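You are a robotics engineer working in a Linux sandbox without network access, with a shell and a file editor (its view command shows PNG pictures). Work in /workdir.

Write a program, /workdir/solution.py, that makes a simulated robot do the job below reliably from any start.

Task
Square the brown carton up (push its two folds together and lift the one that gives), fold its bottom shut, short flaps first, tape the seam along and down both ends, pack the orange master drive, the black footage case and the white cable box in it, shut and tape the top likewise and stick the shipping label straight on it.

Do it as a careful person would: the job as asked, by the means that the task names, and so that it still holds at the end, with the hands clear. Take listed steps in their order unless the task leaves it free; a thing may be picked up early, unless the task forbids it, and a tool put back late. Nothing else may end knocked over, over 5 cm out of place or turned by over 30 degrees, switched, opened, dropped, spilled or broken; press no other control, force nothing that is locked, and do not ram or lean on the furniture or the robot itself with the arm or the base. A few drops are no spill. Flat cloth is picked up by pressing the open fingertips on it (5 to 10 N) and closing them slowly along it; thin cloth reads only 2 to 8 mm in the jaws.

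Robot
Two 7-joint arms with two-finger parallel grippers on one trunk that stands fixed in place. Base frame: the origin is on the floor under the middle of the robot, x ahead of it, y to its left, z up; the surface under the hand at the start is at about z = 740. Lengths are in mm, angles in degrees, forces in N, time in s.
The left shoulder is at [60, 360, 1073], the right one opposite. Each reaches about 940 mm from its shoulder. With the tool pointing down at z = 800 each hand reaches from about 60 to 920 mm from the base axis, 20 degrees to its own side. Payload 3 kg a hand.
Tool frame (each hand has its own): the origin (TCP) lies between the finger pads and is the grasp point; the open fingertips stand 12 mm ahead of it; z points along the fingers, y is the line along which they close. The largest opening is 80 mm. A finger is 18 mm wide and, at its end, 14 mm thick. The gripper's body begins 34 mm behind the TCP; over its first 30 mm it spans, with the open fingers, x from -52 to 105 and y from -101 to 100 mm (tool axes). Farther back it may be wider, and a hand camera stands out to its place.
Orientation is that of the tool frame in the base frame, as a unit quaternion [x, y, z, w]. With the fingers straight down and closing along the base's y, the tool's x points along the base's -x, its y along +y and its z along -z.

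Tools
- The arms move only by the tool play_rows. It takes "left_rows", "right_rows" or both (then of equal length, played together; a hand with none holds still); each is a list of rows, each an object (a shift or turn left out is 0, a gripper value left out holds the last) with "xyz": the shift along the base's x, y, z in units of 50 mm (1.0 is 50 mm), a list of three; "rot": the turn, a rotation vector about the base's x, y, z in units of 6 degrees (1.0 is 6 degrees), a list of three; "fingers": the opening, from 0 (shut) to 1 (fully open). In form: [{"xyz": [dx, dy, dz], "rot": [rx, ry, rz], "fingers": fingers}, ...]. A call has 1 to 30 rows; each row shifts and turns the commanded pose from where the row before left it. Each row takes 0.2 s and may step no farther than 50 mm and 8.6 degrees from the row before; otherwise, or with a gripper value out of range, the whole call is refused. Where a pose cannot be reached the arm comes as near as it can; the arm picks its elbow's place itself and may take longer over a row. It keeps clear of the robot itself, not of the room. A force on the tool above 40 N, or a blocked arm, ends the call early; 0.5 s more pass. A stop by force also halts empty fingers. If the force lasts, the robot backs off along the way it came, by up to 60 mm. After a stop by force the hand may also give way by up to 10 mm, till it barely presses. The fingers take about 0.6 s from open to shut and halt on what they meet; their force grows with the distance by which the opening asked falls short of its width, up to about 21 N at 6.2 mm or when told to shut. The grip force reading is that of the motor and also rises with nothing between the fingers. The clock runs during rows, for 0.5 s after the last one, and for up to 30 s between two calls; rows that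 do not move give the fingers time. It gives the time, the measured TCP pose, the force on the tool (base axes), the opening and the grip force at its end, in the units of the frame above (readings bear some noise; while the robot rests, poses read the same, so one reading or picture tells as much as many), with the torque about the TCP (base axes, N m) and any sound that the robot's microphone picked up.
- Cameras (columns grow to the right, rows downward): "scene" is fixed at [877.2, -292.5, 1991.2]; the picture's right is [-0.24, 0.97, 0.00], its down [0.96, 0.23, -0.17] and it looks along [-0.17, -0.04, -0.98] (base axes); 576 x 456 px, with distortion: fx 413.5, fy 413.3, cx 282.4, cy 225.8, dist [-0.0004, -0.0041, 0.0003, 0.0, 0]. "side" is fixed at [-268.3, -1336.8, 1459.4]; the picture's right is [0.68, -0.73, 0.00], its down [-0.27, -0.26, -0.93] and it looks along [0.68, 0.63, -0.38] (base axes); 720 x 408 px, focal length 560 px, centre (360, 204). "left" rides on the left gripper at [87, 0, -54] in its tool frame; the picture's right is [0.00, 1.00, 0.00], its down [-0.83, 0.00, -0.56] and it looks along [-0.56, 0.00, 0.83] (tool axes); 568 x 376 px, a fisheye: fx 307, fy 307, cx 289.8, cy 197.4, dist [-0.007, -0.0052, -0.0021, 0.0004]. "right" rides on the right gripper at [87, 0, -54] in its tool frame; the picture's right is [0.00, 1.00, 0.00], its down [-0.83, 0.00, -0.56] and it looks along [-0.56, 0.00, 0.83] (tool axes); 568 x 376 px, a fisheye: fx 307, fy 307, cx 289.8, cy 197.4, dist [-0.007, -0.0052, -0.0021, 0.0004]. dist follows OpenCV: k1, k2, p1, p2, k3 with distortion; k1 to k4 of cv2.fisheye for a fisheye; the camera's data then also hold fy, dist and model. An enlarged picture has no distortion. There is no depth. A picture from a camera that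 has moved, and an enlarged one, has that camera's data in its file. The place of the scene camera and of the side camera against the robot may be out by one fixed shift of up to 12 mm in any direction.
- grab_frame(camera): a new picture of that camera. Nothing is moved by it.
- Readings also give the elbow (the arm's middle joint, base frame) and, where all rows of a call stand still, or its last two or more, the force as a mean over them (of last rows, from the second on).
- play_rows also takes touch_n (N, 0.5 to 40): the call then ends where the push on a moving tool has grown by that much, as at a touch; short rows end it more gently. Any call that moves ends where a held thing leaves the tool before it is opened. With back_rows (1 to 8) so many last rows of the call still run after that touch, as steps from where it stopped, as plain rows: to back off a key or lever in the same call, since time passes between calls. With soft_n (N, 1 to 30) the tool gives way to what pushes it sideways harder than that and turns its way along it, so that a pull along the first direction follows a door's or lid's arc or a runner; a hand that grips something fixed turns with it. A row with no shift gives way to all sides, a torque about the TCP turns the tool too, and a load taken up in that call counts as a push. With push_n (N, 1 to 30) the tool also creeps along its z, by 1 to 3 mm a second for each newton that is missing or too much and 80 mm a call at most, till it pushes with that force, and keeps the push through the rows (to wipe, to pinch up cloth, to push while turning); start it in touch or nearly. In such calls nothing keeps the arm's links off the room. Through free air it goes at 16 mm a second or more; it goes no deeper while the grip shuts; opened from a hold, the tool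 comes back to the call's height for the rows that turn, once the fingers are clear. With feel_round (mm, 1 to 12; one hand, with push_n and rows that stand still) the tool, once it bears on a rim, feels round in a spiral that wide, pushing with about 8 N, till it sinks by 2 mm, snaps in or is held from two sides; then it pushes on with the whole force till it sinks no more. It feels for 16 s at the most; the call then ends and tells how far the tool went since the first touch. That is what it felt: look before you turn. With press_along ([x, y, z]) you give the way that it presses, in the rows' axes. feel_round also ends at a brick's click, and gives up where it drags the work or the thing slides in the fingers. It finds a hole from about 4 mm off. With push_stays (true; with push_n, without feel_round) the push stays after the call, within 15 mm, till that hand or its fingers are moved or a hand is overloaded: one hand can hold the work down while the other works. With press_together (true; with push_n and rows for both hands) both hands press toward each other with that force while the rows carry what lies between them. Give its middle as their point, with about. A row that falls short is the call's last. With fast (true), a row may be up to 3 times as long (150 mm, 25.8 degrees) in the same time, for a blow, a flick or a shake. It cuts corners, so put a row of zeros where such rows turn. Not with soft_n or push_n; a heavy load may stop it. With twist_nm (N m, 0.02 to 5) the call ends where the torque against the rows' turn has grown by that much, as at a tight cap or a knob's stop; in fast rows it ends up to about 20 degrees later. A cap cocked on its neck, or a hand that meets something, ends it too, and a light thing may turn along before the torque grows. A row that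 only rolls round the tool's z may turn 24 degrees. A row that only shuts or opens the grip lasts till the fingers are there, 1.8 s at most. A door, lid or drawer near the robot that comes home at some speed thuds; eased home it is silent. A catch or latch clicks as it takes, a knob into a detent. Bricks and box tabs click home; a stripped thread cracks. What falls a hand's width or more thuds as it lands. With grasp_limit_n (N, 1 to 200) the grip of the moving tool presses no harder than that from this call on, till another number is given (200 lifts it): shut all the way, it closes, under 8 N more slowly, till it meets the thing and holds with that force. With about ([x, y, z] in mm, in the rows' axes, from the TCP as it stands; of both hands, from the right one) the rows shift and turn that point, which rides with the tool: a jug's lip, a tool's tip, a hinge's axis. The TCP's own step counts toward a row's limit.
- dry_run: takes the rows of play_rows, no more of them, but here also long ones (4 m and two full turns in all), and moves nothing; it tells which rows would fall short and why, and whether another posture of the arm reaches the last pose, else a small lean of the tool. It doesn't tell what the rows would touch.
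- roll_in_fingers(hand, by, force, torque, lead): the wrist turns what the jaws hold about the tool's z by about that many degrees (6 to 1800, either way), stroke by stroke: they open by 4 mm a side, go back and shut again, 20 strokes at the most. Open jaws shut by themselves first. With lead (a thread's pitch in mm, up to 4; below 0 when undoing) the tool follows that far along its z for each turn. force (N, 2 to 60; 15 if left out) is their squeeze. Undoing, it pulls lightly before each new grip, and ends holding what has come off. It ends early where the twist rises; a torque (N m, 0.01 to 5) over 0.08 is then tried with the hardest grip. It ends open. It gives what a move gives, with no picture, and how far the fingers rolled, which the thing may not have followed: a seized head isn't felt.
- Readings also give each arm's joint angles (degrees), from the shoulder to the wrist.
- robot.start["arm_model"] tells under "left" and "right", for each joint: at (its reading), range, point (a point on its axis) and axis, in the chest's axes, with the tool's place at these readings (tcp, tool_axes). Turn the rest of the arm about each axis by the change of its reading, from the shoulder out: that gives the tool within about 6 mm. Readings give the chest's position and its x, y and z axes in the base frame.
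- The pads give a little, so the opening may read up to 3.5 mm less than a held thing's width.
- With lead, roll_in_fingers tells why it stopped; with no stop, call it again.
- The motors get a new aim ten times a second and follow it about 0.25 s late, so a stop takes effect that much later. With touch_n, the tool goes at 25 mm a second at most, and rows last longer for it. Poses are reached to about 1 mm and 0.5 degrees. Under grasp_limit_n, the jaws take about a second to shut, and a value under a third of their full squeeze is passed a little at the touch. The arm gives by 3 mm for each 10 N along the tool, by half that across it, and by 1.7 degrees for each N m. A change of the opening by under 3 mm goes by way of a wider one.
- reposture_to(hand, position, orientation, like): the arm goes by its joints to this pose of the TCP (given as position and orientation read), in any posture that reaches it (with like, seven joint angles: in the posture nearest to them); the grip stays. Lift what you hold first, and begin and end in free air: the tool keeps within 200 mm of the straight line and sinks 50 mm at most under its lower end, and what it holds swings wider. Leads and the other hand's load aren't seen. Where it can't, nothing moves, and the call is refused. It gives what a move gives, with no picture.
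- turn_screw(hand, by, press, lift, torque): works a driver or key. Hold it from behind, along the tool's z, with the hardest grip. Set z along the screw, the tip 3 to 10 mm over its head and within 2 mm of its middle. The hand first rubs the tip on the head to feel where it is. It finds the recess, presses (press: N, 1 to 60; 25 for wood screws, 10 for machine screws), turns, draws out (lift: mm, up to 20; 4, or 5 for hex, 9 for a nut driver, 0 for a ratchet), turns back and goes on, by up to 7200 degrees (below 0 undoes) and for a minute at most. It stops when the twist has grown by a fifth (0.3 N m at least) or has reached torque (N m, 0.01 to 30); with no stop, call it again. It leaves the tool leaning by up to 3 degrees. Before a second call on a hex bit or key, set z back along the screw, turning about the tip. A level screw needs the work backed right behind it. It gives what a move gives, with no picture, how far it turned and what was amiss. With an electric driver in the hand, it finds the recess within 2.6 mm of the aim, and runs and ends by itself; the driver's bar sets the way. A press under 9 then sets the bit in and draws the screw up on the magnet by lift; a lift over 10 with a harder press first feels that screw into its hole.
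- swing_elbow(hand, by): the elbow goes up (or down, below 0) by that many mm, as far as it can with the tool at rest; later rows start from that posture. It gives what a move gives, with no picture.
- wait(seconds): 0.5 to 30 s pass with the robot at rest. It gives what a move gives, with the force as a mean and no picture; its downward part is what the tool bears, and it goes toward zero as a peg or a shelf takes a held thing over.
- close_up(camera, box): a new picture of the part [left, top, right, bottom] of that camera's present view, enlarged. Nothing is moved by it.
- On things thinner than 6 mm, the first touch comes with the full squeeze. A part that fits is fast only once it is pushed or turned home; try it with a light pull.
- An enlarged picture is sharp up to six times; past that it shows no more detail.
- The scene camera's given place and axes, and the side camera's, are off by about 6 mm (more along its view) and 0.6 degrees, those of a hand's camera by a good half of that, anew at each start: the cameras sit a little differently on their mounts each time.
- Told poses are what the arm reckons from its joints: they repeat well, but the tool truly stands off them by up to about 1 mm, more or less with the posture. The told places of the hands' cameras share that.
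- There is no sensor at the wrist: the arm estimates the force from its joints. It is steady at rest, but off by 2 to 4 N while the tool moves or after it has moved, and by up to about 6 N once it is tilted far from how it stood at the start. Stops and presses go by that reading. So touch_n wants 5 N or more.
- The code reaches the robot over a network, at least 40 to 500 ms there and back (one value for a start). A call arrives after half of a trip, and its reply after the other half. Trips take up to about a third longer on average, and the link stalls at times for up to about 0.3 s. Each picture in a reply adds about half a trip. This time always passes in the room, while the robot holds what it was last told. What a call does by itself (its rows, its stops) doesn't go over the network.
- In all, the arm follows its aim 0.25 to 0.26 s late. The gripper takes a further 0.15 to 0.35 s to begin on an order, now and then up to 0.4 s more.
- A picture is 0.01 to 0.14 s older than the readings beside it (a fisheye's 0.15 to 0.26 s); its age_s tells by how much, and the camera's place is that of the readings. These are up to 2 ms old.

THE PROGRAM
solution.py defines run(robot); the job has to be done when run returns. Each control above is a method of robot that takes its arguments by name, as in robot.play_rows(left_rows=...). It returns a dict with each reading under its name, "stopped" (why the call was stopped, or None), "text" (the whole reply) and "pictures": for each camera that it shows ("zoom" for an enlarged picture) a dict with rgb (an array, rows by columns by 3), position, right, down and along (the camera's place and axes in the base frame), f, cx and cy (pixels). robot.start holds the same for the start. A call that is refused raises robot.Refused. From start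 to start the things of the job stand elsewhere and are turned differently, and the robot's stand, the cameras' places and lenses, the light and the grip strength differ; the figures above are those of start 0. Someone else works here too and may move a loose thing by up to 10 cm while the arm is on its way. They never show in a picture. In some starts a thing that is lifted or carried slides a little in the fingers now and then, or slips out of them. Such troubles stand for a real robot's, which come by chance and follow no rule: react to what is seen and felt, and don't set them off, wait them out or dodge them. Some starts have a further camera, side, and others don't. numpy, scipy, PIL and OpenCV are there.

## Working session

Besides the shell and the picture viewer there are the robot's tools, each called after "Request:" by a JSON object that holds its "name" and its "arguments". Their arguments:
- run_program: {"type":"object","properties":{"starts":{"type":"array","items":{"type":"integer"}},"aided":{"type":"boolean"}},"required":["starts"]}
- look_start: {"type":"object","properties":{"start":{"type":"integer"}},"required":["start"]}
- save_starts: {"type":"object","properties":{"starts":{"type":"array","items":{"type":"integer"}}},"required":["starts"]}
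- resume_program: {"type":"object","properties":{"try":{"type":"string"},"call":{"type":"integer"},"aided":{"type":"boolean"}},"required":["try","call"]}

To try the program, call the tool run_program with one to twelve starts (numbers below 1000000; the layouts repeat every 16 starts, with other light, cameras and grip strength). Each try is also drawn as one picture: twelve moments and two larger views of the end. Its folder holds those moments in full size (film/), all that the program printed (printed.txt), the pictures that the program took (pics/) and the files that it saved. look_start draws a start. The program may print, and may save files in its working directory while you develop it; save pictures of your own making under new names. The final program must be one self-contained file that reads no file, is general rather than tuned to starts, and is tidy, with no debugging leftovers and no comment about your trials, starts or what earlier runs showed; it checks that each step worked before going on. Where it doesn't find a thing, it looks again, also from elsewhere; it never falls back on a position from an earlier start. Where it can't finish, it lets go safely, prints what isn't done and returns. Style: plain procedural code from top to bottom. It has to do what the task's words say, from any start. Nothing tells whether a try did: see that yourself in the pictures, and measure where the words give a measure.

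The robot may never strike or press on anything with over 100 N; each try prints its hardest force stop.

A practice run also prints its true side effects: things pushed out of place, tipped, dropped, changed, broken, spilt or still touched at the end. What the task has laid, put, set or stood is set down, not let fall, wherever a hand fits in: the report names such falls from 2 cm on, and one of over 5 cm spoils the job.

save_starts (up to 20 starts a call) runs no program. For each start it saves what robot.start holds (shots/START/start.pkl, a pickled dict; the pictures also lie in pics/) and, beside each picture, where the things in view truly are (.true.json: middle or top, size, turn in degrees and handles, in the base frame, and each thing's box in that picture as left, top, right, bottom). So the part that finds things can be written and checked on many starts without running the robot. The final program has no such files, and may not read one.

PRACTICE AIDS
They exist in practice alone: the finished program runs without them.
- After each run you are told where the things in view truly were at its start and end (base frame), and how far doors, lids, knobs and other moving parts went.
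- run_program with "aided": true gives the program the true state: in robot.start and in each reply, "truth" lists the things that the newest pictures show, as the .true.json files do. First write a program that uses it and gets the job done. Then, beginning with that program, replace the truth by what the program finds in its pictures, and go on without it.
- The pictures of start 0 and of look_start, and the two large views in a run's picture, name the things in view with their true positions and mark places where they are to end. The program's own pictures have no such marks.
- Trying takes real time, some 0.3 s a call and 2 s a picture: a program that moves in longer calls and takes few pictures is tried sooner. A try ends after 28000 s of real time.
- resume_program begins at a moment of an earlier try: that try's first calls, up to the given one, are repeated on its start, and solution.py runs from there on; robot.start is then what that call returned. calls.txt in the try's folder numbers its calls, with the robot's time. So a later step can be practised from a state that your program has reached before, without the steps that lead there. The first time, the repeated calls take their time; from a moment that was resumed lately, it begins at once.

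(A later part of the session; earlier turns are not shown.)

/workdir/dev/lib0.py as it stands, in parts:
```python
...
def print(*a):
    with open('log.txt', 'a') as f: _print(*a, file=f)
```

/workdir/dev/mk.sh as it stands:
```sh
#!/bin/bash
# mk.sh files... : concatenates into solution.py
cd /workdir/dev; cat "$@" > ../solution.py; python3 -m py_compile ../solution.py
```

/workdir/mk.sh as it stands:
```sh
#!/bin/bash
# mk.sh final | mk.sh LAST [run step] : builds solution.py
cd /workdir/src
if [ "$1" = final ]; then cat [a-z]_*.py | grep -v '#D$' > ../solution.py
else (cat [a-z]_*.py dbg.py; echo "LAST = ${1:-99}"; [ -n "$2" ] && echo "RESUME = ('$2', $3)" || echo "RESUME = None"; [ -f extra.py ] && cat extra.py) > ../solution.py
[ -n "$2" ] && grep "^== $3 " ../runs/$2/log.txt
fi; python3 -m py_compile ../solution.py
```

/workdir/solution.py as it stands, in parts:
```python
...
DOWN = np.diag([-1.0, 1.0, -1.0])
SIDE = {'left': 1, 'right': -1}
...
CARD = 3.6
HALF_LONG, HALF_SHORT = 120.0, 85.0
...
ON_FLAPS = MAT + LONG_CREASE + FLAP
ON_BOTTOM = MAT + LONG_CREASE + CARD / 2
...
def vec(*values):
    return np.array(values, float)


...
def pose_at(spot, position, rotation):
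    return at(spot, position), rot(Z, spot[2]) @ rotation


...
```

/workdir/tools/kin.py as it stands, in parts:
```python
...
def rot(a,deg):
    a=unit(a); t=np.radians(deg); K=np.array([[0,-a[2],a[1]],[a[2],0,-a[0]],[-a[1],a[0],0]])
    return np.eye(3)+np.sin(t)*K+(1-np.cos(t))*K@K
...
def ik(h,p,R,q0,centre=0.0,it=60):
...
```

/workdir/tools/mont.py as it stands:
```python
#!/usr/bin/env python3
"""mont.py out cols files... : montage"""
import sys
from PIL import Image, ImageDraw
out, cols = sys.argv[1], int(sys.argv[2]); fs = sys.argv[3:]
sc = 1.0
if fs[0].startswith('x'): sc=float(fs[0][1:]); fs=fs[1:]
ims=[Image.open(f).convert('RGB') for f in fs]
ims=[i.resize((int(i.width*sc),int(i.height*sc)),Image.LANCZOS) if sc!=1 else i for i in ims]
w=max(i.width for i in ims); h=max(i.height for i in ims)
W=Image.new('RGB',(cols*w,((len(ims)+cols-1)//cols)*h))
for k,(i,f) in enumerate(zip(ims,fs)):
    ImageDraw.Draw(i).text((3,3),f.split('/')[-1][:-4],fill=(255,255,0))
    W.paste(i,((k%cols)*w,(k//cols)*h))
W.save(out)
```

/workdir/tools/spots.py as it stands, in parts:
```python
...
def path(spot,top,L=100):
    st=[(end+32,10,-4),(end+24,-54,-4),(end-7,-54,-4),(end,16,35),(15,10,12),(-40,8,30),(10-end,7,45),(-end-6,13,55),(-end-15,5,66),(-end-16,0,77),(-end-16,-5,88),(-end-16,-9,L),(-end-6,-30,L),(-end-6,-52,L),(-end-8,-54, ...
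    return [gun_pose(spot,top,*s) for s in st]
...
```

```bash
cd /workdir && cat src/g_pack.py && grep -n "def check_unmoved" -B22 -A22 src/[cd]_*.py | cut -d- -f3- | cut -c1-140
```

```text
# ---------------------------------------------------------------- packing

def holding(spot, top):
    """The left hand's pose on an item whose top is at that height. Its lean keeps the wrist above the carton's flaps."""
    return pose_at(spot, (10, 0, top - 1), rot(Y, 6) @ DOWN)


def item_grasp(name, spot, blocks):
    """The room that the better of the two grasps across an item's width leaves the hand, and that grasp."""
    _, width, height = ITEMS[name]['size']
    poses = [holding((*spot[:2], yaw), ground(spot) + height)
             for yaw in wrap(spot[2] + 60, 180) - 60 + np.array([0, 180, -180]) if -165 < yaw < 65]
    return max(((min(clearance(hand_points(pose, width + 18), blocks), 15), pose) for pose in poses), key=lambda way: way[0])


def check_item(name):
    """Raises unless the left hand's camera shows the item at its spot, or a second search has borne that spot out."""
    spot = state['items'][name]
    match = likeness(name, look('left'), spot, item_top(name, spot), 10)
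    dbg(f'   hand sees {match:.2f}')  #D
    if match < 0.56 and not near(spot, state['doubted'], 4, 4):
        state['doubted'] = spot
        raise Unfinished(f'the {name} is not where it was found')


def hover(name, pose, width):
    """Takes the left hand to just above the pose, and checks that the item is still there."""
    move(gate('left'), step=49, grip=width)
    swing_to('left', moved(pose, 260 * Z))
    go('left', moved(pose, 65 * Z), moved(pose, 60 * Z))
    check_item(name)


def overhead(pose):
    """The upright hand above the pose, high enough to carry an item over the flaps."""
    return vec(*pose[0][:2], CARRY_Z), pose[1] @ rot(Y, -4)


def carry_item(name, start, *way):
    """Picks an item up, takes it along the way and sets it down by feel at the way's end."""
    _, width, height = ITEMS[name]['size']
    hover(name, start, width + 18)
    go('left', start, step=5, touch_n=14)
    grasp('left', name, width, width + 12)
    state['lifted'].add(name)
    go('left', overhead(start), way[0], step=30, turn=6)
    note('over', 'l', q=True)  #D
    call('swing_elbow', hand='left', by=150)
    note('swung', 'l', q=True)  #D
    check_unmoved('carton')
    go('left', *way[1:-1], moved(way[-1], 14 * Z), step=9)
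    note('low', 'l', q=True)  #D
    touch('left', (TABLE + height - 3 - measured('left')[0][2]) * Z)
    note('down', 'l')  #D
    fingers(width + 12, 'left')
    del state['held']['left']
    shift('left', 30 * Z, step=8)
    go('left', *way[-2::-1], step=15)


def drag_item(name, end, blocks):
    """Presses on an item with the shut fingers and slides it to the end spot."""
    start, height = state['items'][name], ITEMS[name]['size'][2]

    def press(spot, yaw, lean):
        return by_tips(at(spot, (ground(spot) + height + 9 * abs(sin(lean))) * Z), rot(Z, yaw) @ rot(Y, lean) @ DOWN)

    def room(angles):
        return min(15, *(clearance(hand_points(press(spot, *angles), 0), blocks) for spot in np.linspace(start, end, 3)))

    yaw, lean = max(((yaw, lean) for lean in (0, -12, 20, 35) for yaw in (0, -30, 30, -60, -90, 60, -120, -150)), key=room)
    dbg('drag', name, start, end, yaw, lean)  #D
    first = press(start, yaw, lean)
    hover(name, first, 0)
    go('left', moved(first, 7 * Z), step=12)
    go('left', moved(first, -3.5 * Z), step=1)
    go('left', *(moved(press(spot, yaw, lean), -3.5 * Z) for spot in np.linspace(start, end, 5)), step=8)
    note('dragged', 'l')  #D
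    shift('left', 200 * Z)


def move_item_aside(name, keep_off, standing=()):
    """Takes an item to the nearest place that is off the blocks and leaves room to grasp it; drags it if it is hemmed in."""
    start, (length, width, _) = state['items'][name], ITEMS[name]['size']
    blocks = obstacles(name) + list(standing)
    free, pose = item_grasp(name, start, blocks)

    def release(end):
        return moved(pose, vec(*(end - start)[:2], ground(end) - ground(start)))

    def room(end):
        rim = rim_points(end, length, width)
        if not on_table(rim - 15 * X).all() or np.linalg.norm(end[:2] - SHOULDER['left']) > 720:
            return -999
        at_end = min(item_grasp(name, end, blocks + keep_off)[0], clearance(rim, blocks + keep_off) - 5, 18)
        if free > 4:
            return min(at_end, clearance(hand_points(release(end), width + 18), blocks))
        on_the_way = min(clearance(rim_points(spot, length, width), blocks) for spot in np.linspace(start, end, 5)[1:])
        return at_end + 3 * min(item_grasp(name, end, blocks)[0] - 10, on_the_way, 5) - 20 * max(ground(end) - ground(start), 0)

    end = max((start + (distance * cos(angle), distance * sin(angle), 0)
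               for distance in range(25, 400 if free > 4 else 180, 20) for angle in range(0, 360, 20)), key=room)
    dbg('spot', name, start, end, round(free), round(room(end)))  #D
    require(room(end) > -30, f'there is no room for the {name}')
    if free > 4:
        carry_item(name, pose, overhead(release(end)), release(end))
    else:
        drag_item(name, end, blocks)
    state['items'][name] = end


def items_on(blocks):
    return [name for name, spot in state['items'].items() if clearance(rim_points(spot, *ITEMS[name]['size'][:2]), blocks) < 3]


def carton_block(spot):
    return spot, 2 * (HALF_LONG + CARD), 2 * (HALF_SHORT + CARD), ON_BOTTOM + LONG_CREASE + FLAP


def packing_spot():
    """The spot on the mat, nearest to the work spot, where the left hand reaches the carton's floor."""
    def merit(spot):
        room = clearance(rim_points(*carton_block(spot)[:3]), fixtures())
        stretch = max(np.linalg.norm(spot[:2] - SHOULDER['left']) - 735, 0)
        return min(room, 40) - 3 * stretch - np.linalg.norm(spot - work_spot()) / 20

    return max((vec(*at(state['mat'], (x, y, 0))[:2], 32) for x in range(-75, 70, 5) for y in range(-30, 120, 5)), key=merit)


def stack_base():
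    return MAT + CARD + sum(item['size'][2] for name, item in ITEMS.items() if name not in state['items'])


def way_in(name):
    """The left hand's poses from above the carton down to the item's place on the stack."""
    spot = lengthwise()
    release = holding((*at(spot, -12 * Y)[:2], spot[2] - 90), stack_base() + ITEMS[name]['size'][2])
    entry = overhead(moved(release, rot(Z, spot[2]) @ (0, -5, 0)))
    return entry, moved(entry, -130 * Z), release


def is_packed(name):
    """Looks into the carton: the orange item shows by its colour, the others as more grey and less orange than before."""
    go('left', way_in(name)[0], step=49, may_stop=True)
    floor = [(x, y, MAT + 30) for x in range(-118, 119, 2) for y in range(-84, 85, 2)]
    colours = sample(look('left'), 'saturated', at(state['carton'], floor))
    colours -= np.median(colours)
    orange, grey = 4 * np.sum(colours > 0.33), 4 * np.sum(colours < -0.17)
    dbg('   inside', orange, grey - orange - state['greyness'])  #D
    packed = orange > 1200 if ITEMS[name]['tone'] == 'warm' else grey - orange > state['greyness'] + 2000
    if packed:
        state['greyness'] = grey - orange
        del state['items'][name]
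    return packed


def pack_item(name):
    """Stacks an item in the middle of the carton, where the short flaps swing clear of it."""
    target = packing_spot()
    if 'carry' in state['begun']:
        find_carton(standing_shape(ON_BOTTOM))
        move(gate('left'), {'left': moved(way_in(name)[0], 60 * Z)}, step=49, may_stop=True)
        if is_packed(name):
            return
    for _ in range(7):
        find_carton(standing_shape(ON_BOTTOM))
        find_label()
        find_items()
        spot = lengthwise()
        arrived = near(spot, target, 10, 8)
        route = [carton_block(step) for step in np.linspace(spot, target, 1 if arrived else 4)]
        free, pose = item_grasp(name, state['items'][name], obstacles(name) + route[-1:])
        in_the_way = ([] if arrived else items_on(route)) + ([] if free > 4 else [name])
        if in_the_way:
            move_item_aside(in_the_way[0], route, route[:1])
        elif not arrived:
            slide_carton(ON_BOTTOM, target)
        else:
            state['begun'].add('carry')
            carry_item(name, pose, *way_in(name))
            return require(is_packed(name), f'the {name} does not show in the carton')
    raise Unfinished(f'there is no room to grasp the {name}')
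    return camera_view(view['camera'], reply['pictures']['zoom'])


def looks(name, place):
    """Pictures in which to seek a thing until it is found: the overview, then a hand's from both sides of the place."""
    park()
    yield look()
    hand = 'left' if place[1] > -100 else 'right'
    for side in (-90, 90):
        dbg('   LOOK AGAIN', name)  #D
        above = vec(min(place[0], 600), place[1] + side, 1130), rot(Y, 20) @ DOWN
        move(gate(hand), {hand: above}, step=49, grip=80, may_stop=True)
        yield look(hand)
    raise Unfinished(f'the {name} is not to be seen')


def remember(name, spot, parts):
    """Keeps the scene camera's picture of a thing that has been found."""
    park()
    state['seen'][name] = look('scene'), at(spot, np.vstack(parts))


src/d_find.py:46:def check_unmoved(name):
    """Raises if mat has come bare where the thing was last seen."""
    before, corners = state['seen'][name]
    old, new = tone(before, 'green'), tone(look('scene'), 'green')
    mat = np.percentile(old[region(before, at(state['mat'], block(*MAT_SIZE, MAT)))], 75)
    bared = region(before, corners) & (old < mat - 0.4) & (new > mat - 0.12)
    dbg_bared(cv2.erode(bared.astype(np.uint8), np.ones((2, 2))).sum())  #D
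    require(cv2.erode(bared.astype(np.uint8), np.ones((2, 2))).sum() < 25, f'the {name} was moved meanwhile')


def find_mat():
    place = vec(600, -200, MAT)
    for view in looks('packing mat', place):
        spot, contrast = find_patches(view, 'green', [(0, 0, *MAT_SIZE)], place, 400, range(-12, 13, 2), grain=8)
        if contrast > 0.06:
            state['mat'] = fit_outline(view, 'green', lambda: [rim_points((0, 0, 0), *MAT_SIZE)], spot, (8, 4))[0]
            return


def calibrate():
    """Shows the overview's camera a hand's fingertips in several places, and corrects the camera's pose."""
    hand, middle = ('right', state['mat'][1]) if state['overview'] == 'scene' else ('left', -130)
    view, s, sightings = look(), SIDE[hand], []
```

```bash
cd /workdir && for s in 204 195; do ls runs/083_start$s/pics | grep png | awk -F_ '$1>135 && $1<290' | sed 's/.png//' | tr '\n' ' '; echo; done; ls runs/083_start203/pics | grep png | awk -F_ '$1>340' | sed 's/.png//' | tr '\n' ' '; echo; ls runs/083_start200/pics | grep png | awk -F_ '$1>270' | sed 's/.png//' | tr '\n' ' '
```

```text
137_scene 138_zoom 139_zoom 140_zoom 144_scene 147_scene 192_scene 193_zoom 197_right 198_zoom 202_right 203_zoom 207_right 208_zoom 219_scene 220_zoom 221_zoom 225_right 226_zoom 230_right 231_zoom 235_right 236_zoom 256_scene 257_zoom 258_zoom 262_right 263_zoom 267_right 268_zoom 272_right 273_zoom 
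144_scene 145_zoom 147_scene 156_scene 157_zoom 159_scene 175_scene 176_zoom 177_zoom 178_zoom 182_scene 185_scene 227_scene 228_zoom 232_right 233_zoom 237_right 238_zoom 242_right 243_zoom 254_scene 255_zoom 256_zoom 260_right 261_zoom 265_right 266_zoom 270_right 271_zoom 280_scene 283_scene 
343_left 351_right 352_zoom 353_scene 354_zoom 355_zoom 359_left 364_scene 380_right 381_zoom 382_scene 385_left 388_right 389_zoom 390_scene 391_zoom 392_zoom 396_left 401_scene 416_right 417_zoom 418_scene 421_left 424_right 425_zoom 426_scene 427_zoom 428_zoom 432_left 437_scene 452_right 453_zoom 454_scene 457_left 460_right 461_zoom 462_scene 463_zoom 464_zoom 468_left 481_right 482_zoom 483_scene 486_left 489_right 490_zoom 491_scene 492_zoom 493_zoom 497_left 502_scene 
273_left 278_scene 285_left 288_scene 289_zoom 290_zoom 291_zoom 292_zoom 296_left 308_scene 309_zoom 312_left 315_scene 316_zoom 317_zoom 318_zoom 319_zoom 323_left 335_scene 336_zoom 339_left 342_scene 343_zoom 344_zoom 346_left 347_zoom 350_scene 351_zoom 364_scene 365_zoom 368_left 371_scene 372_zoom 373_zoom 375_left 376_zoom 379_scene 380_zoom 393_scene 394_zoom 397_left 400_scene 401_zoom 402_zoom 404_left 405_zoom 408_scene 409_zoom 422_scene 423_zoom 426_left 429_scene 430_zoom 431_zoom 433_left 434_zoom 437_scene 438_zoom 
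```

```bash
cd /workdir && A=runs/083_start204/pics; B=runs/083_start195/pics; python3 tools/mont.py /workdir/pics/m.png 4 x0.6 $A/193_zoom.png $A/198_zoom.png $A/203_zoom.png $A/208_zoom.png $B/228_zoom.png $B/233_zoom.png $B/238_zoom.png $B/243_zoom.png; C=runs/083_start203/pics; python3 tools/mont.py /workdir/pics/m2.png 3 x0.8 $C/390_scene.png $C/401_scene.png $C/418_scene.png; sed -n '205,240p' runs/083_start204/calls.txt | tr '\n' ';'
```

```text
205 442.4 s close_up;206 443.7 s play_rows;207 448.3 s reposture_to;208 450.8 s play_rows;209 452.2 s reposture_to;210 454.6 s play_rows;211 457.8 s reposture_to;212 461.6 s reposture_to;213 462.8 s play_rows;214 464.1 s play_rows;215 464.9 s play_rows;216 465.9 s play_rows;217 466.8 s play_rows;218 468.2 s play_rows;219 474.3 s play_rows;220 476.9 s reposture_to;221 480.4 s reposture_to;222 480.5 s grab_frame;223 480.7 s close_up;224 482.4 s close_up;225 485.2 s play_rows;226 487.5 s reposture_to;227 488.4 s play_rows;228 488.5 s grab_frame;229 488.7 s close_up;230 489.6 s play_rows;231 490.9 s reposture_to;232 492.3 s play_rows;233 492.5 s grab_frame;234 492.7 s close_up;235 494.0 s play_rows;236 498.0 s reposture_to;237 499.2 s play_rows;238 499.3 s grab_frame;239 499.5 s close_up;240 500.9 s play_rows;
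```

View /workdir/pics/m.png

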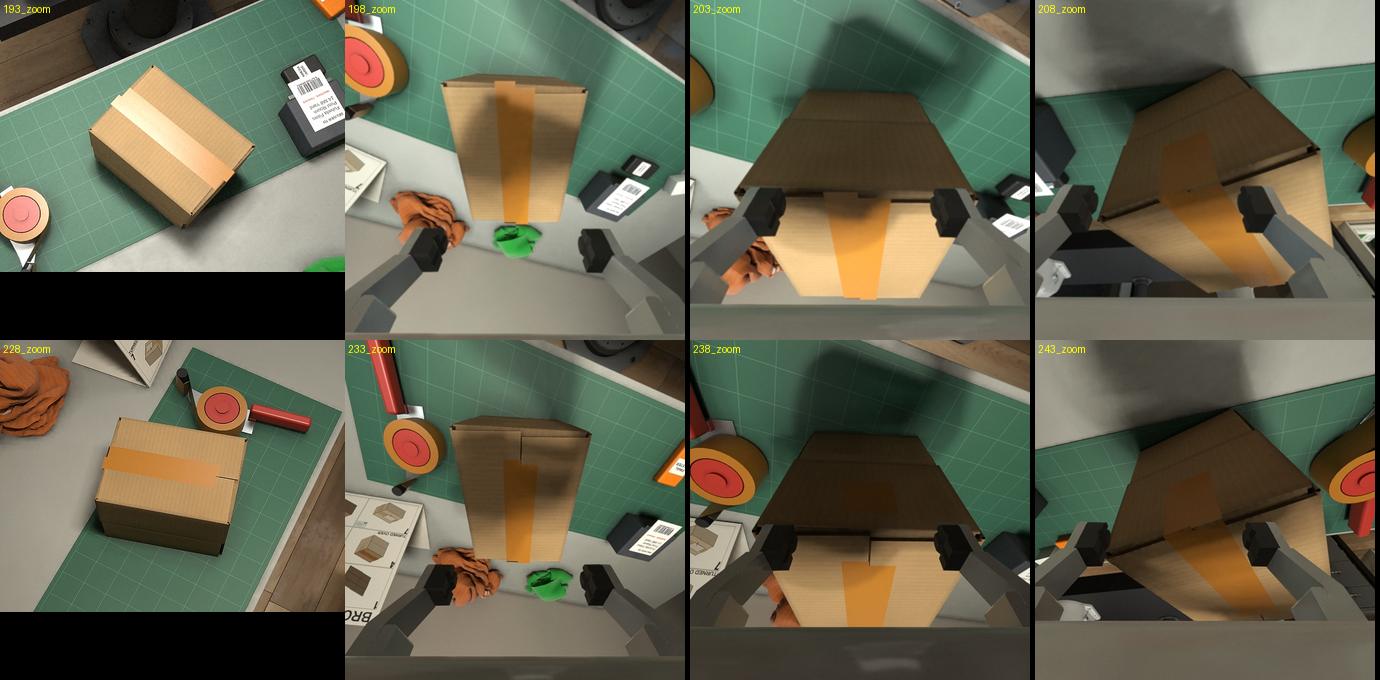

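View /workdir/pics/m2.png

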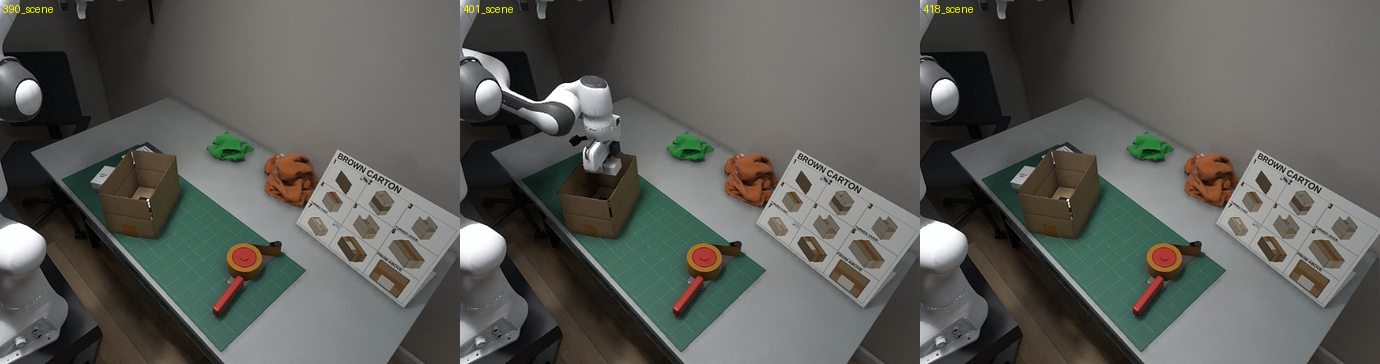

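```bash
cd /workdir && python3 - <<'E'
import re
s=open('solution.py').read()
for n in ('shove_carton','taping_spot','work_spot','slide_carton','gate','park','let_go','put_back','grasp','holds','region','near','find_items','find_item','on_table','lengthwise'):
    m=re.search(r'^def %s\(.*?(?=^\S)'%n,s,re.S|re.M)
    m=re.search(r'^def %s\(.*?\n\n\n'%n,s,re.S|re.M)
    if m: print(m[0].rstrip()+'\n')
E
sed -n '140,210p' runs/083_start204/calls.txt | awk '{printf "%s:%s:%s ", $1,$2,substr($4,1,2)}'
```

```text
def shove_carton(middle, target):
    """Slides the shut carton to the target spot between both hands."""
    park()
    roll(lengthwise(), target, HALF_SHORT, (middle, middle + 2, middle), 12, 33 * Z, angle=0)
    leave_sideways()

def taping_spot(middle):
    """Where the level tape gun passes the right shoulder, and the hand that holds it is above the table or off its edge."""
    x = np.clip(590, state['mat'][0] - 85, state['mat'][0] + (95 if middle == ON_FLAPS else -35))
    return vec(x, np.interp(x, (460, 610), (-335, -260)), np.interp(x, (560, 610), (22, 10)))

def work_spot():
    """Where on the mat both arms reach the carton well, its seam pointing at the right shoulder."""
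    x, y = state['mat'][:2]
    x, y = np.clip(595, x - 85, x + 70), np.clip(-270, y - 20, y + 25)
    return vec(x, y, bearing('right', (x, y)))

def slide_carton(middle, target):
    """Pinches an upright long flap and leads the carton to the target spot."""
    start = vec(*state['carton'][:2], wrap(state['carton'][2] + 35, 180) - 35)
    edge = middle + LONG_CREASE + FLAP

    def pinch(spot, height):
        return pose_at(spot, (0, -HALF_SHORT - CARD / 2, edge + height), DOWN)

    move(gate('right'), {'right': pinch(start, 60)}, step=49, grip=50)
    check_unmoved('carton')
    go('right', pinch(start, -20), step=15)
    fingers(0, 'right')
    require(1 < opening('right') < 8, 'the flap is not between the fingers')
    go('right', *(pinch(spot, -19) for spot in np.linspace(start, target, 9)), step=12, turn=5)
    fingers(50, 'right')
    go('right', pinch(target, 60))
    state['carton'] = np.array(target)

def gate(*hands):
    """High poses beside the work, on the way to and from the parking places."""
    return {hand: (vec(440, SIDE[hand] * 540, 1120), rot(Z, SIDE[hand] * 25) @ DOWN) for hand in hands}

def park():
    hands = [hand for hand in SIDE if not is_parked(hand)]
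    for hand, pose in gate(*hands).items():
        if posture(hand)[6] < -120:
            swing_to(hand, pose)
    if hands:
        move(gate(*hands), {hand: parking(hand)[0] for hand in hands}, step=49, may_stop=True)
    for hand in hands:
        reposture(hand, *parking(hand))

def let_go():
    """Backs both hands off the work, puts back what they hold and parks them."""
    state['held'] = {hand: state['held'][hand] for hand in SIDE if carries(hand)}
    for hand in ('right', 'left'):
        if hand not in state['held']:
            fingers(min(opening(hand) + 30, 80), hand, may_stop=True)
        position, rotation = state['aim'][hand]
        clear = position - 15 * rotation[:, 2] + 5 * Z
        rise = max((1180 if hand in state['held'] else 1060) - clear[2], 30)
        go(hand, (clear, rotation), (clear + rise * Z, rotation), step=15, may_stop=True)
    for hand in list(state['held']):
        put_back(hand)
    park()

# ---------------------------------------------------------------- pictures

def project(view, points):
    """Picture coordinates of points in the base frame."""
    x, y, z = np.moveaxis((np.asarray(points, float) - view['position']) @ view['axes'], -1, 0)
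    k = view.get('dist')
    if view.get('model') == 'fisheye':
        radius = np.hypot(x, y) + 1e-9
        angle = np.arctan2(radius, z)
        scale = angle * np.polyval([k[3], k[2], k[1], k[0], 1], angle ** 2) / radius
    elif k is not None:
        scale = np.polyval([k[4], k[1], k[0], 1], np.minimum((x * x + y * y) / z ** 2, 1.5)) / z
    else:
        scale = 1 / z
    return np.stack([view['cx'] + view['f'] * x * scale, view['cy'] + view.get('fy', view['f']) * y * scale], -1) - 0.5

def put_back(hand):
    """Sets what the hand holds down where it was taken from."""
    held = state['held'][hand]
    pose = held['pose']
    reposture(hand, moved(pose, 280 * Z), held['posture'])
    require(holds(hand), f'the {hand} hand has lost its load')
    go(hand, moved(pose, 60 * Z), step=30)
    if go(hand, moved(pose, 14 * Z), step=10, may_stop=True):
        touch(hand, -14 * Z, step=1.5)
    require(holds(hand), f'the {hand} hand has lost its load')
    fingers(held['release'], hand, may_stop=True)
    del state['held'][hand]
    go(hand, moved(state['aim'][hand], pose[1] @ (14, 0, -5)), moved(pose, 200 * Z), step=25, may_stop=True)

def grasp(hand, name, width, release):
    """Shuts the fingers on a thing of that width, and notes where it lies and how wide to open them again."""
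    fingers(0, hand, grasp_limit_n=200)
    state['held'][hand] = dict(pose=state['aim'][hand], posture=posture(hand), width=width, release=release)
    require(abs(opening(hand) - width + 1) < 5, f'the {name} is not in the hand')

def holds(hand):
    return hand in state['held'] and abs(opening(hand) - state['held'][hand]['width']) < 8

def region(view, corners):
    """Which pixels lie inside the corners' outline."""
    hull = cv2.convexHull(np.round(project(view, corners)).astype(np.int32))
    return cv2.fillConvexPoly(np.zeros(view['rgb'].shape[:2], np.uint8), hull, 1) > 0

def near(spot, other, distance, angle):
    return np.linalg.norm(spot[:2] - other[:2]) < distance and abs(wrap(spot[2] - other[2], 180)) < angle

def find_items():
    """Finds the items that are still to be packed: where they last lay, or else anywhere on the left."""
    place = at(state['mat'], (0, 330, MAT))
    for name, last in state['items'].items():
        for view in looks(name, place):
            spot, contrast = (None, 0) if last is None else search_item(name, view, at(last, MAT * Z), 25)
            if contrast < 0.3:
                spot, contrast = max((spot, 1.3 * contrast), search_item(name, view, place, 480), key=lambda match: match[1])
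            if contrast > 0.26:
                view = look_closer(view, at(spot, (MAT + 12) * Z), 100)
                spot = state['items'][name] = fit_item(name, view, spot)
                state['prints'][name] = print_on(view, spot, item_top(name, spot), 20)
                break
    park()

def on_table(points):
    return np.abs(within(state['mat'], points)[..., 0] - 100) < MAT_SIZE[0] / 2 + 110

def lengthwise():
    """The carton's spot with x along its long walls, away from the robot."""
    return vec(*state['carton'][:2], wrap(state['carton'][2], 180))

140:331.8:pl 141:336.9:pl 142:339.1:pl 143:341.6:pl 144:344.0:pl 145:346.3:pl 146:348.7:pl 147:352.0:pl 148:353.6:pl 149:355.3:pl 150:358.5:pl 151:359.8:pl 152:362.0:pl 153:365.3:re 154:367.6:pl 155:369.2:pl 156:372.4:pl 157:373.6:pl 158:376.1:pl 159:381.3:pl 160:382.8:re 161:384.2:re 162:384.4:gr 163:384.6:cl 164:388.2:pl 165:390.5:re 166:391.4:pl 167:391.5:gr 168:391.7:cl 169:392.6:pl 170:394.1:re 171:395.3:pl 172:395.4:gr 173:395.6:cl 174:396.9:pl 175:400.9:re 176:402.4:pl 177:402.5:gr 178:402.7:cl 179:404.1:pl 180:404.9:pl 181:406.3:pl 182:407.7:pl 183:409.1:pl 184:413.8:re 185:418.4:pl 186:420.0:re 187:421.4:re 188:421.6:gr 189:421.8:cl 190:423.5:cl 191:427.1:pl 192:429.5:re 193:431.1:pl 194:431.2:gr 195:431.4:cl 196:432.3:pl 197:433.6:re 198:435.0:pl 199:435.2:gr 200:435.4:cl 201:436.8:pl 202:440.8:re 203:442.0:pl 204:442.1:gr 205:442.4:cl 206:443.7:pl 207:448.3:re 208:450.8:pl 209:452.2:re 210:454.6:pl 
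```

```bash
cd /workdir && A=runs/083_start200/pics; python3 tools/mont.py /workdir/pics/m.png 3 x0.7 $A/288_scene.png $A/296_left.png $A/315_scene.png $A/323_left.png $A/342_scene.png $A/346_left.png; sed -n '290,345p' runs/083_start200/calls.txt | awk '{printf "%s:%s:%s ", $1,$2,substr($4,1,2)}'
```

```text
290:616.2:pl 291:619.2:pl 292:620.0:pl 293:621.3:pl 294:622.5:pl 295:624.3:pl 296:630.0:pl 297:632.1:re 298:633.7:re 299:634.2:gr 300:634.3:cl 301:639.9:pl 302:640.8:pl 303:640.9:gr 304:647.1:pl 305:648.8:re 306:648.8:gr 307:648.9:cl 308:649.3:cl 309:658.6:pl 310:658.7:gr 311:663.0:cl 312:668.3:pl 313:669.9:re 314:669.9:gr 315:671.9:cl 316:674.1:pl 317:676.8:re 318:678.5:pl 319:679.3:pl 320:680.7:pl 321:681.9:pl 322:682.6:pl 323:688.4:pl 324:691.1:re 325:692.6:re 326:693.1:gr 327:693.2:cl 328:698.8:pl 329:699.8:pl 330:699.8:gr 331:706.1:pl 332:707.8:re 333:707.8:gr 334:707.9:cl 335:708.3:cl 336:717.5:pl 337:717.6:gr 338:718.1:cl 339:723.5:pl 340:724.3:re 341:724.4:gr 342:725.9:cl 343:728.4:pl 344:731.8:re 345:733.6:pl 
```

View /workdir/pics/m.png

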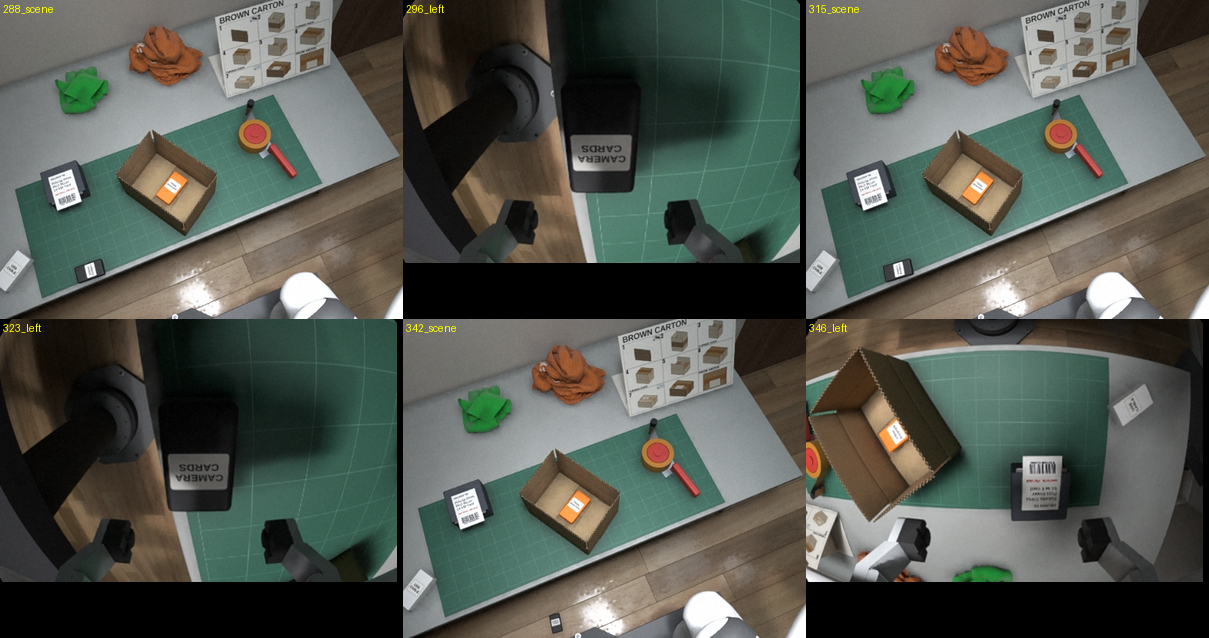

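```bash
cd /workdir && python3 - <<'E'
import re
s=open('solution.py').read()
for n in ('roll','leave_sideways','turn_over','fold_shut','stand_bottom_up','obstacles','fixtures','clearance','hand_points'):
    m=re.search(r'^def %s\(.*?\n\n\n'%n,s,re.S|re.M)
    if m: print(m[0].rstrip()+'\n')
E
sed -n '1,200p' tools/mock.py | cut -c1-200 | head -70; grep -n "doubted\|check_unmoved" src/*.py
```

```text
def roll(start, end, half_gap, heights, pitch, hold, angle=90):
    """Squeezes the carton between both hands and turns it forward by the angle while it goes from spot to spot.

    heights are those of the walls' middle before, during and after; hold is where the hands bear on the walls.
    """
    def hands(part, height, gap):
        turn, spot, poses = rot(Y, angle * part), start + (end - start) * part, {}
        for hand, s in SIDE.items():
            # A carton that is turned to the left needs a flatter left hand, or the forearm cannot twist far enough.
            lean = np.interp(spot[2], (8, 18), (65, 77)) if hand == 'left' and angle and half_gap == HALF_SHORT else 65
            rotation = rot(Y, pitch) @ rot(X, -lean * s) @ rot(Z, 90 * s) @ DOWN
            position = hold + s * (half_gap + CARD + gap) * Y - rotation @ (9, 0, 12)
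            poses[hand] = pose_at(spot, height * Z + turn @ position, turn @ rotation)
        return poses

    (before, during, after), lift = heights, 25 if angle else 0
    if is_parked('left'):
        outside = hands(0, 1060, 120)
        move(gate(*SIDE), step=49, grip=80)
        reposture('left', outside['left'], (25, 35, 10, 100, 90, 45, 5))
        reposture('right', outside['right'], (-12, 30, -17, 110, 60, 92, -10))
        check_unmoved('carton')
    move(hands(0, before + 60, 45), hands(0, before, 35), hands(0, before, 30), step=25)
    free = force('left') - force('right')
    move(hands(0, before, 10), step=10)
    move(hands(0, before, -3.5), step=3)
    state['begun'].add('roll')
    move(hands(0, before + lift, -3.5), hands(0.25, during, -3.5), hands(0.5, during, -3.5), hands(0.75, during, -3.5),
         hands(1, after + lift, -3.5), hands(1, after + lift / 4, -3.5), step=12, turn=4)
    held = (force('left') - force('right') - free)[1] > 4
    move(hands(1, after, -3.5), hands(1, after, 8), step=3)
    move(hands(1, after + 55, 14), hands(0.5, after + 70, 50), step=20)
    state['carton'] = vec(*end[:2], state['carton'][2] + end[2] - start[2])
    require(held, 'the carton slipped from between the hands')

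def leave_sideways():
    """Takes both hands from the carton's sides up past its flaps."""
    move({hand: (vec(*state['aim'][hand][0][:2], 1050) + (-90, 50 * s, 0), state['aim'][hand][1]) for hand, s in SIDE.items()},
         may_stop=True)

def turn_over():
    """Rolls the carton forward onto a short wall, and from there onto its taped bottom."""
    def bottom_is_up():
        return np.median(tape_contrast(look(), seam_places(ON_FLAPS + LONG_CREASE), X)) > 0.05

    state['carton'], spot = lengthwise(), work_spot()
    spot[1] = min(spot[1], state['mat'][1] + 5)
    standing, again = standing_shape(ON_BOTTOM), 'roll' in state['begun']
    if find_carton(standing, upended_shape) if again else find_carton(standing):
        if again and not bottom_is_up():
            return
        roll(lengthwise(), spot * (1, 1, 0) + (25, 0, 0), HALF_SHORT, (ON_FLAPS, 945, ON_SHORT_WALL), -45, vec(-2, 0, 2))
    roll(lengthwise(), spot, HALF_SHORT, (ON_SHORT_WALL, 895, ON_BOTTOM), -62, vec(-33, 0, 1))
    leave_sideways()
    require(find_carton(standing, upended_shape) and not bottom_is_up(), 'the carton is not open at the top')

def fold_shut(middle):
    all_up, short_in, all_in = standing_shape(middle), standing_shape(middle, 90), standing_shape(middle, 90, SPRUNG_ANGLE)
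    across = work_spot() - (0, 0, 90)
    find_carton(all_up, short_in)
    if not near(state['carton'], across, 50, 15):
        slide_carton(middle, across)
        find_carton(all_up, short_in)
    fold_short_flaps(middle)
    require(find_carton(short_in, all_up), 'the short flaps did not stay down')
    slide_carton(middle, taping_spot(middle))
    find_carton(short_in)
    fold_long_flaps(middle)
    require(find_carton(all_in, short_in), 'the long flaps did not stay folded')

def stand_bottom_up():
    standing, again = standing_shape(ON_FLAPS), 'roll' in state['begun']
    if find_carton(lying_shape, standing) if again else find_carton(lying_shape):
        start = vec(*at(state['carton'], HALF_SHORT * cos(LYING_ANGLE + state['skew']) * X)[:2], crosswise()[2])
        roll(start, work_spot(), HALF_LONG, (ON_LONG_WALL - 2, 930, ON_FLAPS), -45, vec(-2, 0, 32))
        leave_sideways()
        require(find_carton(standing, lying_shape), 'the carton does not stand')

def obstacles(without=None):
    return fixtures() + item_blocks(without)

def fixtures():
    """The label feeder and the tape gun as blocks, each (spot, length, width, top)."""
    def part(spot, offset, *size):
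        return (vec(*at(spot, offset)[:2], spot[2]), *size)

    label, gun = state['label'], state['gun']
    return [(label, *LABEL_SIZE, LABEL_Z), part(label, 26 * X, 120, 120, LABEL_Z),
            part(gun, HANDLE, 140, 24, GUN_Z + 13), part(gun, ROLLER + (-25, 12, 0), 75, 50, GUN_Z + 24),
            *(part(gun, ROLL, 108 * cos(angle), 108 * sin(angle), GUN_Z + 24) for angle in (15, 35, 55, 75))]

def clearance(points, blocks):
    """The least distance of the points from the blocks; below zero if one lies inside."""
    least = np.inf
    for spot, length, width, top in blocks:
        outside = np.abs(within(spot, points)) - (length / 2, width / 2, top)
        least = min(least, np.min(np.linalg.norm(np.maximum(outside, 0), axis=-1) + np.minimum(outside.max(-1), 0)))
    return least

def hand_points(pose, width):
    """Points on the outside of a hand whose fingers are that far apart."""
    points = [(x, s * (width / 2 + y), z) for x in (-10, 10) for s in (-1, 1) for y, z in ((0, 12), (14, 12), (25, -25))]
    points += [(s * x, y, z) for s in (-1, 1) for y in range(-100, 101, 20) for x, z in ((20, -34), (30, -108))]
    points += [(x, y, z) for y in (-15, 15) for x, z in ((-52, -40), (60, -60), (99, -46), (112, -62))]
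    points += [(r * cos(angle), r * sin(angle), z) for r, z in ((55, -150), (110, -190)) for angle in range(0, 360, 30)]
    return pose[0] + np.array(points) @ pose[1].T

"""runs the steps on a kinematic stand-in: finds python errors and reach problems"""
import sys,os,pickle; sys.path.insert(0,'/workdir/tools')
import kin, layouts
os.makedirs('/tmp/mock',exist_ok=True); os.chdir('/tmp/mock')
exec(open('/workdir/solution.py').read())
class Robot:
    class Refused(Exception): pass
    def __init__(s):
        s.q={h:kin.A[h]['at'].copy() for h in SIDE}; s.c={h:kin.fk(h,s.q[h]) for h in SIDE}; s.o=dict.fromkeys(SIDE,80); s.t=0; s.start=s.reply(); s.said=set()
    def reply(s):
        r={'stopped':None,'time':round(s.t)}
        for h in SIDE: r.update({h+'_position':s.c[h][0],h+'_orientation':Rotation.from_matrix(s.c[h][1]).as_quat(),h+'_wrist_force':[0,0,0],h+'_wrist_torque':[0,0,0],h+'_opening':s.o[h],h+'_joint ang
        return r
    def bad(s,h,what):
        f=sys._getframe()
        while f.f_code.co_name in('bad','play_rows','reposture_to','call','move','go','shift','touch','reposture','roller','fingers'): f=f.f_back
        k=(h,D['step'])
        if k not in s.said: s.said.add(k); print(f"   {D['step']} {f.f_code.co_name}:{f.f_lineno} {h} {what} at {fm(s.c[h][0])} q {fm(s.q[h])}")
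    def play_rows(s,**k):
        for h in SIDE:
            for row in k.get(h+'_rows',[]):
                p,R=s.c[h]; assert np.linalg.norm(row['xyz'])<=1.0001 and np.linalg.norm(row['rot'])*6<=8.6
                s.c[h]=(p+np.array(row['xyz'])*50,Rotation.from_rotvec(np.array(row['rot'])*6,degrees=True).as_matrix()@R)
                if 'fingers' in row: s.o[h]=row['fingers']*80; assert 0<=row['fingers']<=1
                s.q[h],ok=kin.ik(h,*s.c[h],s.q[h],centre=0.15,it=8)
                if not ok: s.q[h],ok=kin.ik(h,*s.c[h],s.q[h],it=30)
                if not ok: s.bad(h,'unreachable')
                if 'gun' in state and D['step'] not in(6,7,8) and s.c[h][0][2]<1000 and not(D['step'] in(4,10) and h=='right' and s.c[h][1][2,2]<-.9) and not(D['step']==11 and h=='left'):
                    for what,B in(('feeder',fixtures()[:2]),('gun',fixtures()[2:]*('right' not in state['held'])),('items',item_blocks()*(D['step']>1))):
                        c=clearance(hand_points(s.c[h],s.o[h]),B)
                        if c<8:
                            f=sys._getframe()
                            while f.f_code.co_name in('play_rows','call','move','go','shift','touch','roller','fingers'): f=f.f_back
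                            k2=f"{D['step']} {f.f_code.co_name}:{f.f_lineno} {h[0]} {what}"; CL[k2]=min(CL.get(k2,99),round(c))
        s.t+=0.7+0.2*len(k.get('left_rows') or k['right_rows']); return s.reply()
    def reposture_to(s,hand,position,orientation,like):
        s.c[hand]=(np.array(position),Rotation.from_quat(orientation).as_matrix()); s.q[hand],ok=kin.ik(hand,*s.c[hand],like,it=100); s.t+=2
        if not ok: s.bad(hand,'no posture')
        return s.reply()
    def swing_elbow(s,**k): return s.reply()
    def grab_frame(s,camera):
        p,R=s.c.get(camera,(vec(880,-290,1940),DOWN))
        return {'pictures':{camera:dict(rgb=NOISE,position=p+R@(87,0,-54),right=R@Y,down=R@(-.83,0,-.56),along=R@(-.56,0,.83),f=307,cx=284,cy=188)}}
    def close_up(s,camera,box): return {'pictures':{'zoom':s.grab_frame(camera)['pictures'][camera]}}
NOISE=np.random.randint(0,255,(376,568,3),np.uint8)
def require(c,t): pass
def nothing(*a,**k): pass
dbg_label=check_item=check_unmoved=dbg_inside=dbg_fit=nothing
def find_gun(): park(); return READY
find_label=find_items=find_flat_carton=find_gun
def dbg(*a):
    if a[0] in('drag','spot') or 'CRASH' in a[0] or VERBOSE: print('  ',*a)
def dbg_step(n,name): D['step']=n; return n in STEPSET or n==0
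_drag=drag_flat_carton
def drag_flat_carton(route): _drag(route); state['carton']=route[-1]; print('   flat drag')
def find_carton(*shapes): park(); state['skew']=0; return True
def look_round():
    state['overview']='scene'
    T=layouts.load(L); sp=lambda n,a:vec(*T[n]['centre'][:2],T[n]['yaw']+a); park()
    state['mat']=m=sp('green packing mat',90); state['label']=sp('shipping label',90)
    state['gun']=vec(*at(m,(-24,-371,0))[:2],11); c=sp('brown carton',0); state['carton']=vec(*at(c,(85,0,0))[:2],c[2])
    for n in ITEMS: state['items'][n]=sp(n,90); state['prints'][n]=state['prints']['label']=NOISE[:49,:49,0].astype(np.float32)
    print(L,'work',work_spot(),'pack',packing_spot(),round(np.linalg.norm(packing_spot()[:2]-SHOULDER['left'])))
STEPS[0]=('look',look_round)
VERBOSE='-v' in sys.argv
STEPSET=eval(sys.argv[2]) if len(sys.argv)>2 else range(99)
for L in eval(sys.argv[1]):
    CL={}; r=Robot(); run(r); CL and print('   close',CL)
print('sim time',round(r.t))
src/d_find.py:46:def check_unmoved(name):
src/e_carton.py:56:    check_unmoved('carton')
src/e_carton.py:82:    check_unmoved('carton')
src/e_carton.py:152:        check_unmoved('carton')
src/e_carton.py:219:    check_unmoved('carton')
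src/e_carton.py:247:    check_unmoved('carton')
src/e_carton.py:272:    check_unmoved('carton')
src/f_tape.py:142:    check_unmoved('tape gun')
src/f_tape.py:172:    check_unmoved('carton')
src/g_pack.py:22:    if match < 0.56 and not near(spot, state['doubted'], 4, 4):
src/g_pack.py:23:        state['doubted'] = spot
src/g_pack.py:51:    check_unmoved('carton')
src/h_label.py:62:    check_unmoved('carton')
src/z_run.py:43:                 views={}, seen={}, prints={}, held={}, lifted=set(), doubted=np.zeros(3), greyness=0)
```

```bash
cd /workdir && ./mk.sh 99 && cat > /tmp/sh.py <<'E'
import sys; sys.path.insert(0,'/workdir/tools')
import kin
exec(open('/workdir/solution.py').read())
def hands(spot,height,gap,pitch,hold,flat):
    poses={}
    for hand,s in SIDE.items():
        lean = np.interp(spot[2], (8, 18), (65, 77)) if hand == 'left' and flat else 65
        rotation = rot(Y, pitch) @ rot(X, -lean * s) @ rot(Z, 90 * s) @ DOWN
        position = hold + s * (HALF_SHORT + CARD + gap) * Y - rotation @ (9, 0, 12)
        poses[hand] = pose_at(spot, height * Z + position, rotation)
    return poses
like={'left':(25, 35, 10, 100, 90, 45, 5),'right':(-12, 30, -17, 110, 60, 92, -10)}
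for middle,pitch,hold,flat in ((ON_FLAPS,12,33*Z,0),(ON_FLAPS,-20,0*Z,0),(ON_FLAPS,-45,0*Z,1),(ON_BOTTOM,12,33*Z,0),(ON_BOTTOM,-12,33*Z,0)):
    print(middle,pitch)
    for yaw in (-5,10,24,38):
        out=''
        for y in (-360,-280,-200):
            for x in (450,500,550,600,650,700):
                spot=vec(x,y,yaw); c=''
                for h in SIDE:
                    q=np.array(like[h],float); r='.'
                    for k,(ht,gap) in enumerate(((1060,120),(middle+60,45),(middle,35),(middle,-3.5))):
                        q,ok=kin.ik(h,*hands(spot,ht,gap,pitch,hold,flat)[h],q,it=60)
                        if not ok: r=str(k)
                    c+=r
                out+=c+' '
            out+='| '
        print(f'  {yaw:3d}',out)
E
time python3 /tmp/sh.py
```

```text
880.0 12
   -5 .. .. .. .. .. 3. | .. .. .. .. .. .. | .. .. .. .. .. .. | 
   10 .. .. .. .. .3 .3 | .. .. .. .. .. .3 | .. .. .. .. .. .. | 
   24 .. .. .3 .3 .3 .3 | .. .. .. .3 .3 .3 | .. .. .. .. .3 .2 | 
   38 .. .3 .3 .2 .3 .3 | .. .. .3 .3 .3 .3 | 3. .. .3 .3 .3 .3 | 
880.0 -20
   -5 .. .. .. .. .. .. | .. .. .. .. .. .. | .. .. .. .. .. .. | 
   10 .. .. .. .. .. .0 | .. .. .. .. .. .. | .. .. .. .. .. .. | 
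   24 2. 2. .. .0 .0 .2 | 3. 3. .. .. .0 .0 | 3. 3. .. .. .. .3 | 
   38 .. .. .0 .0 .3 .3 | .. .. .. .0 .2 .3 | 3. 3. 3. 30 30 .3 | 
880.0 -45
   -5 .. .. .. .. .. .. | .. .. .. .. .. .. | .. .. .. .. .. .. | 
   10 3. 3. .. .. .. .. | 3. .. .. .. .. .. | .. .. .. .. .. .. | 
   24 3. 3. 3. 3. .0 .3 | 3. 3. 1. .. .. .0 | 1. .. .. .. .. .. | 
   38 3. 3. 30 30 32 33 | 3. 3. 3. 30 30 33 | 3. 3. 3. 3. 30 32 | 
796.8 12
   -5 .. .. .. .. .. 3. | .. .. .. .. .. .. | .. .. .. .. .. .. | 
   10 .. .. .. .. .3 .3 | .. .. .. .. .. .3 | .. .. .. .. .. .. | 
   24 .. .. .3 .3 .2 .3 | .. .. .. .3 .3 .3 | .. .. .. .. .3 .2 | 
   38 3. 33 33 22 .3 .3 | 3. 3. 33 .3 .3 .3 | 3. 3. 23 .3 .3 .3 | 
796.8 -12
   -5 .. .. .. .. .. 3. | .. .. .. .. .. .. | .. .. .. .. .. .. | 
   10 .. .. .. .. .. .3 | .. .. .. .. .. .. | .. .. .. .. .. .. | 
   24 3. 3. .. .3 .0 .3 | 3. 3. .. .. .3 .3 | 3. .. .. .. .. .3 | 
   38 .. .3 .0 .3 .3 .3 | 3. 3. 30 30 32 23 | 3. 3. 3. 33 32 .3 | 
real	0m14.027s
user	0m13.813s
sys	0m0.130s
```

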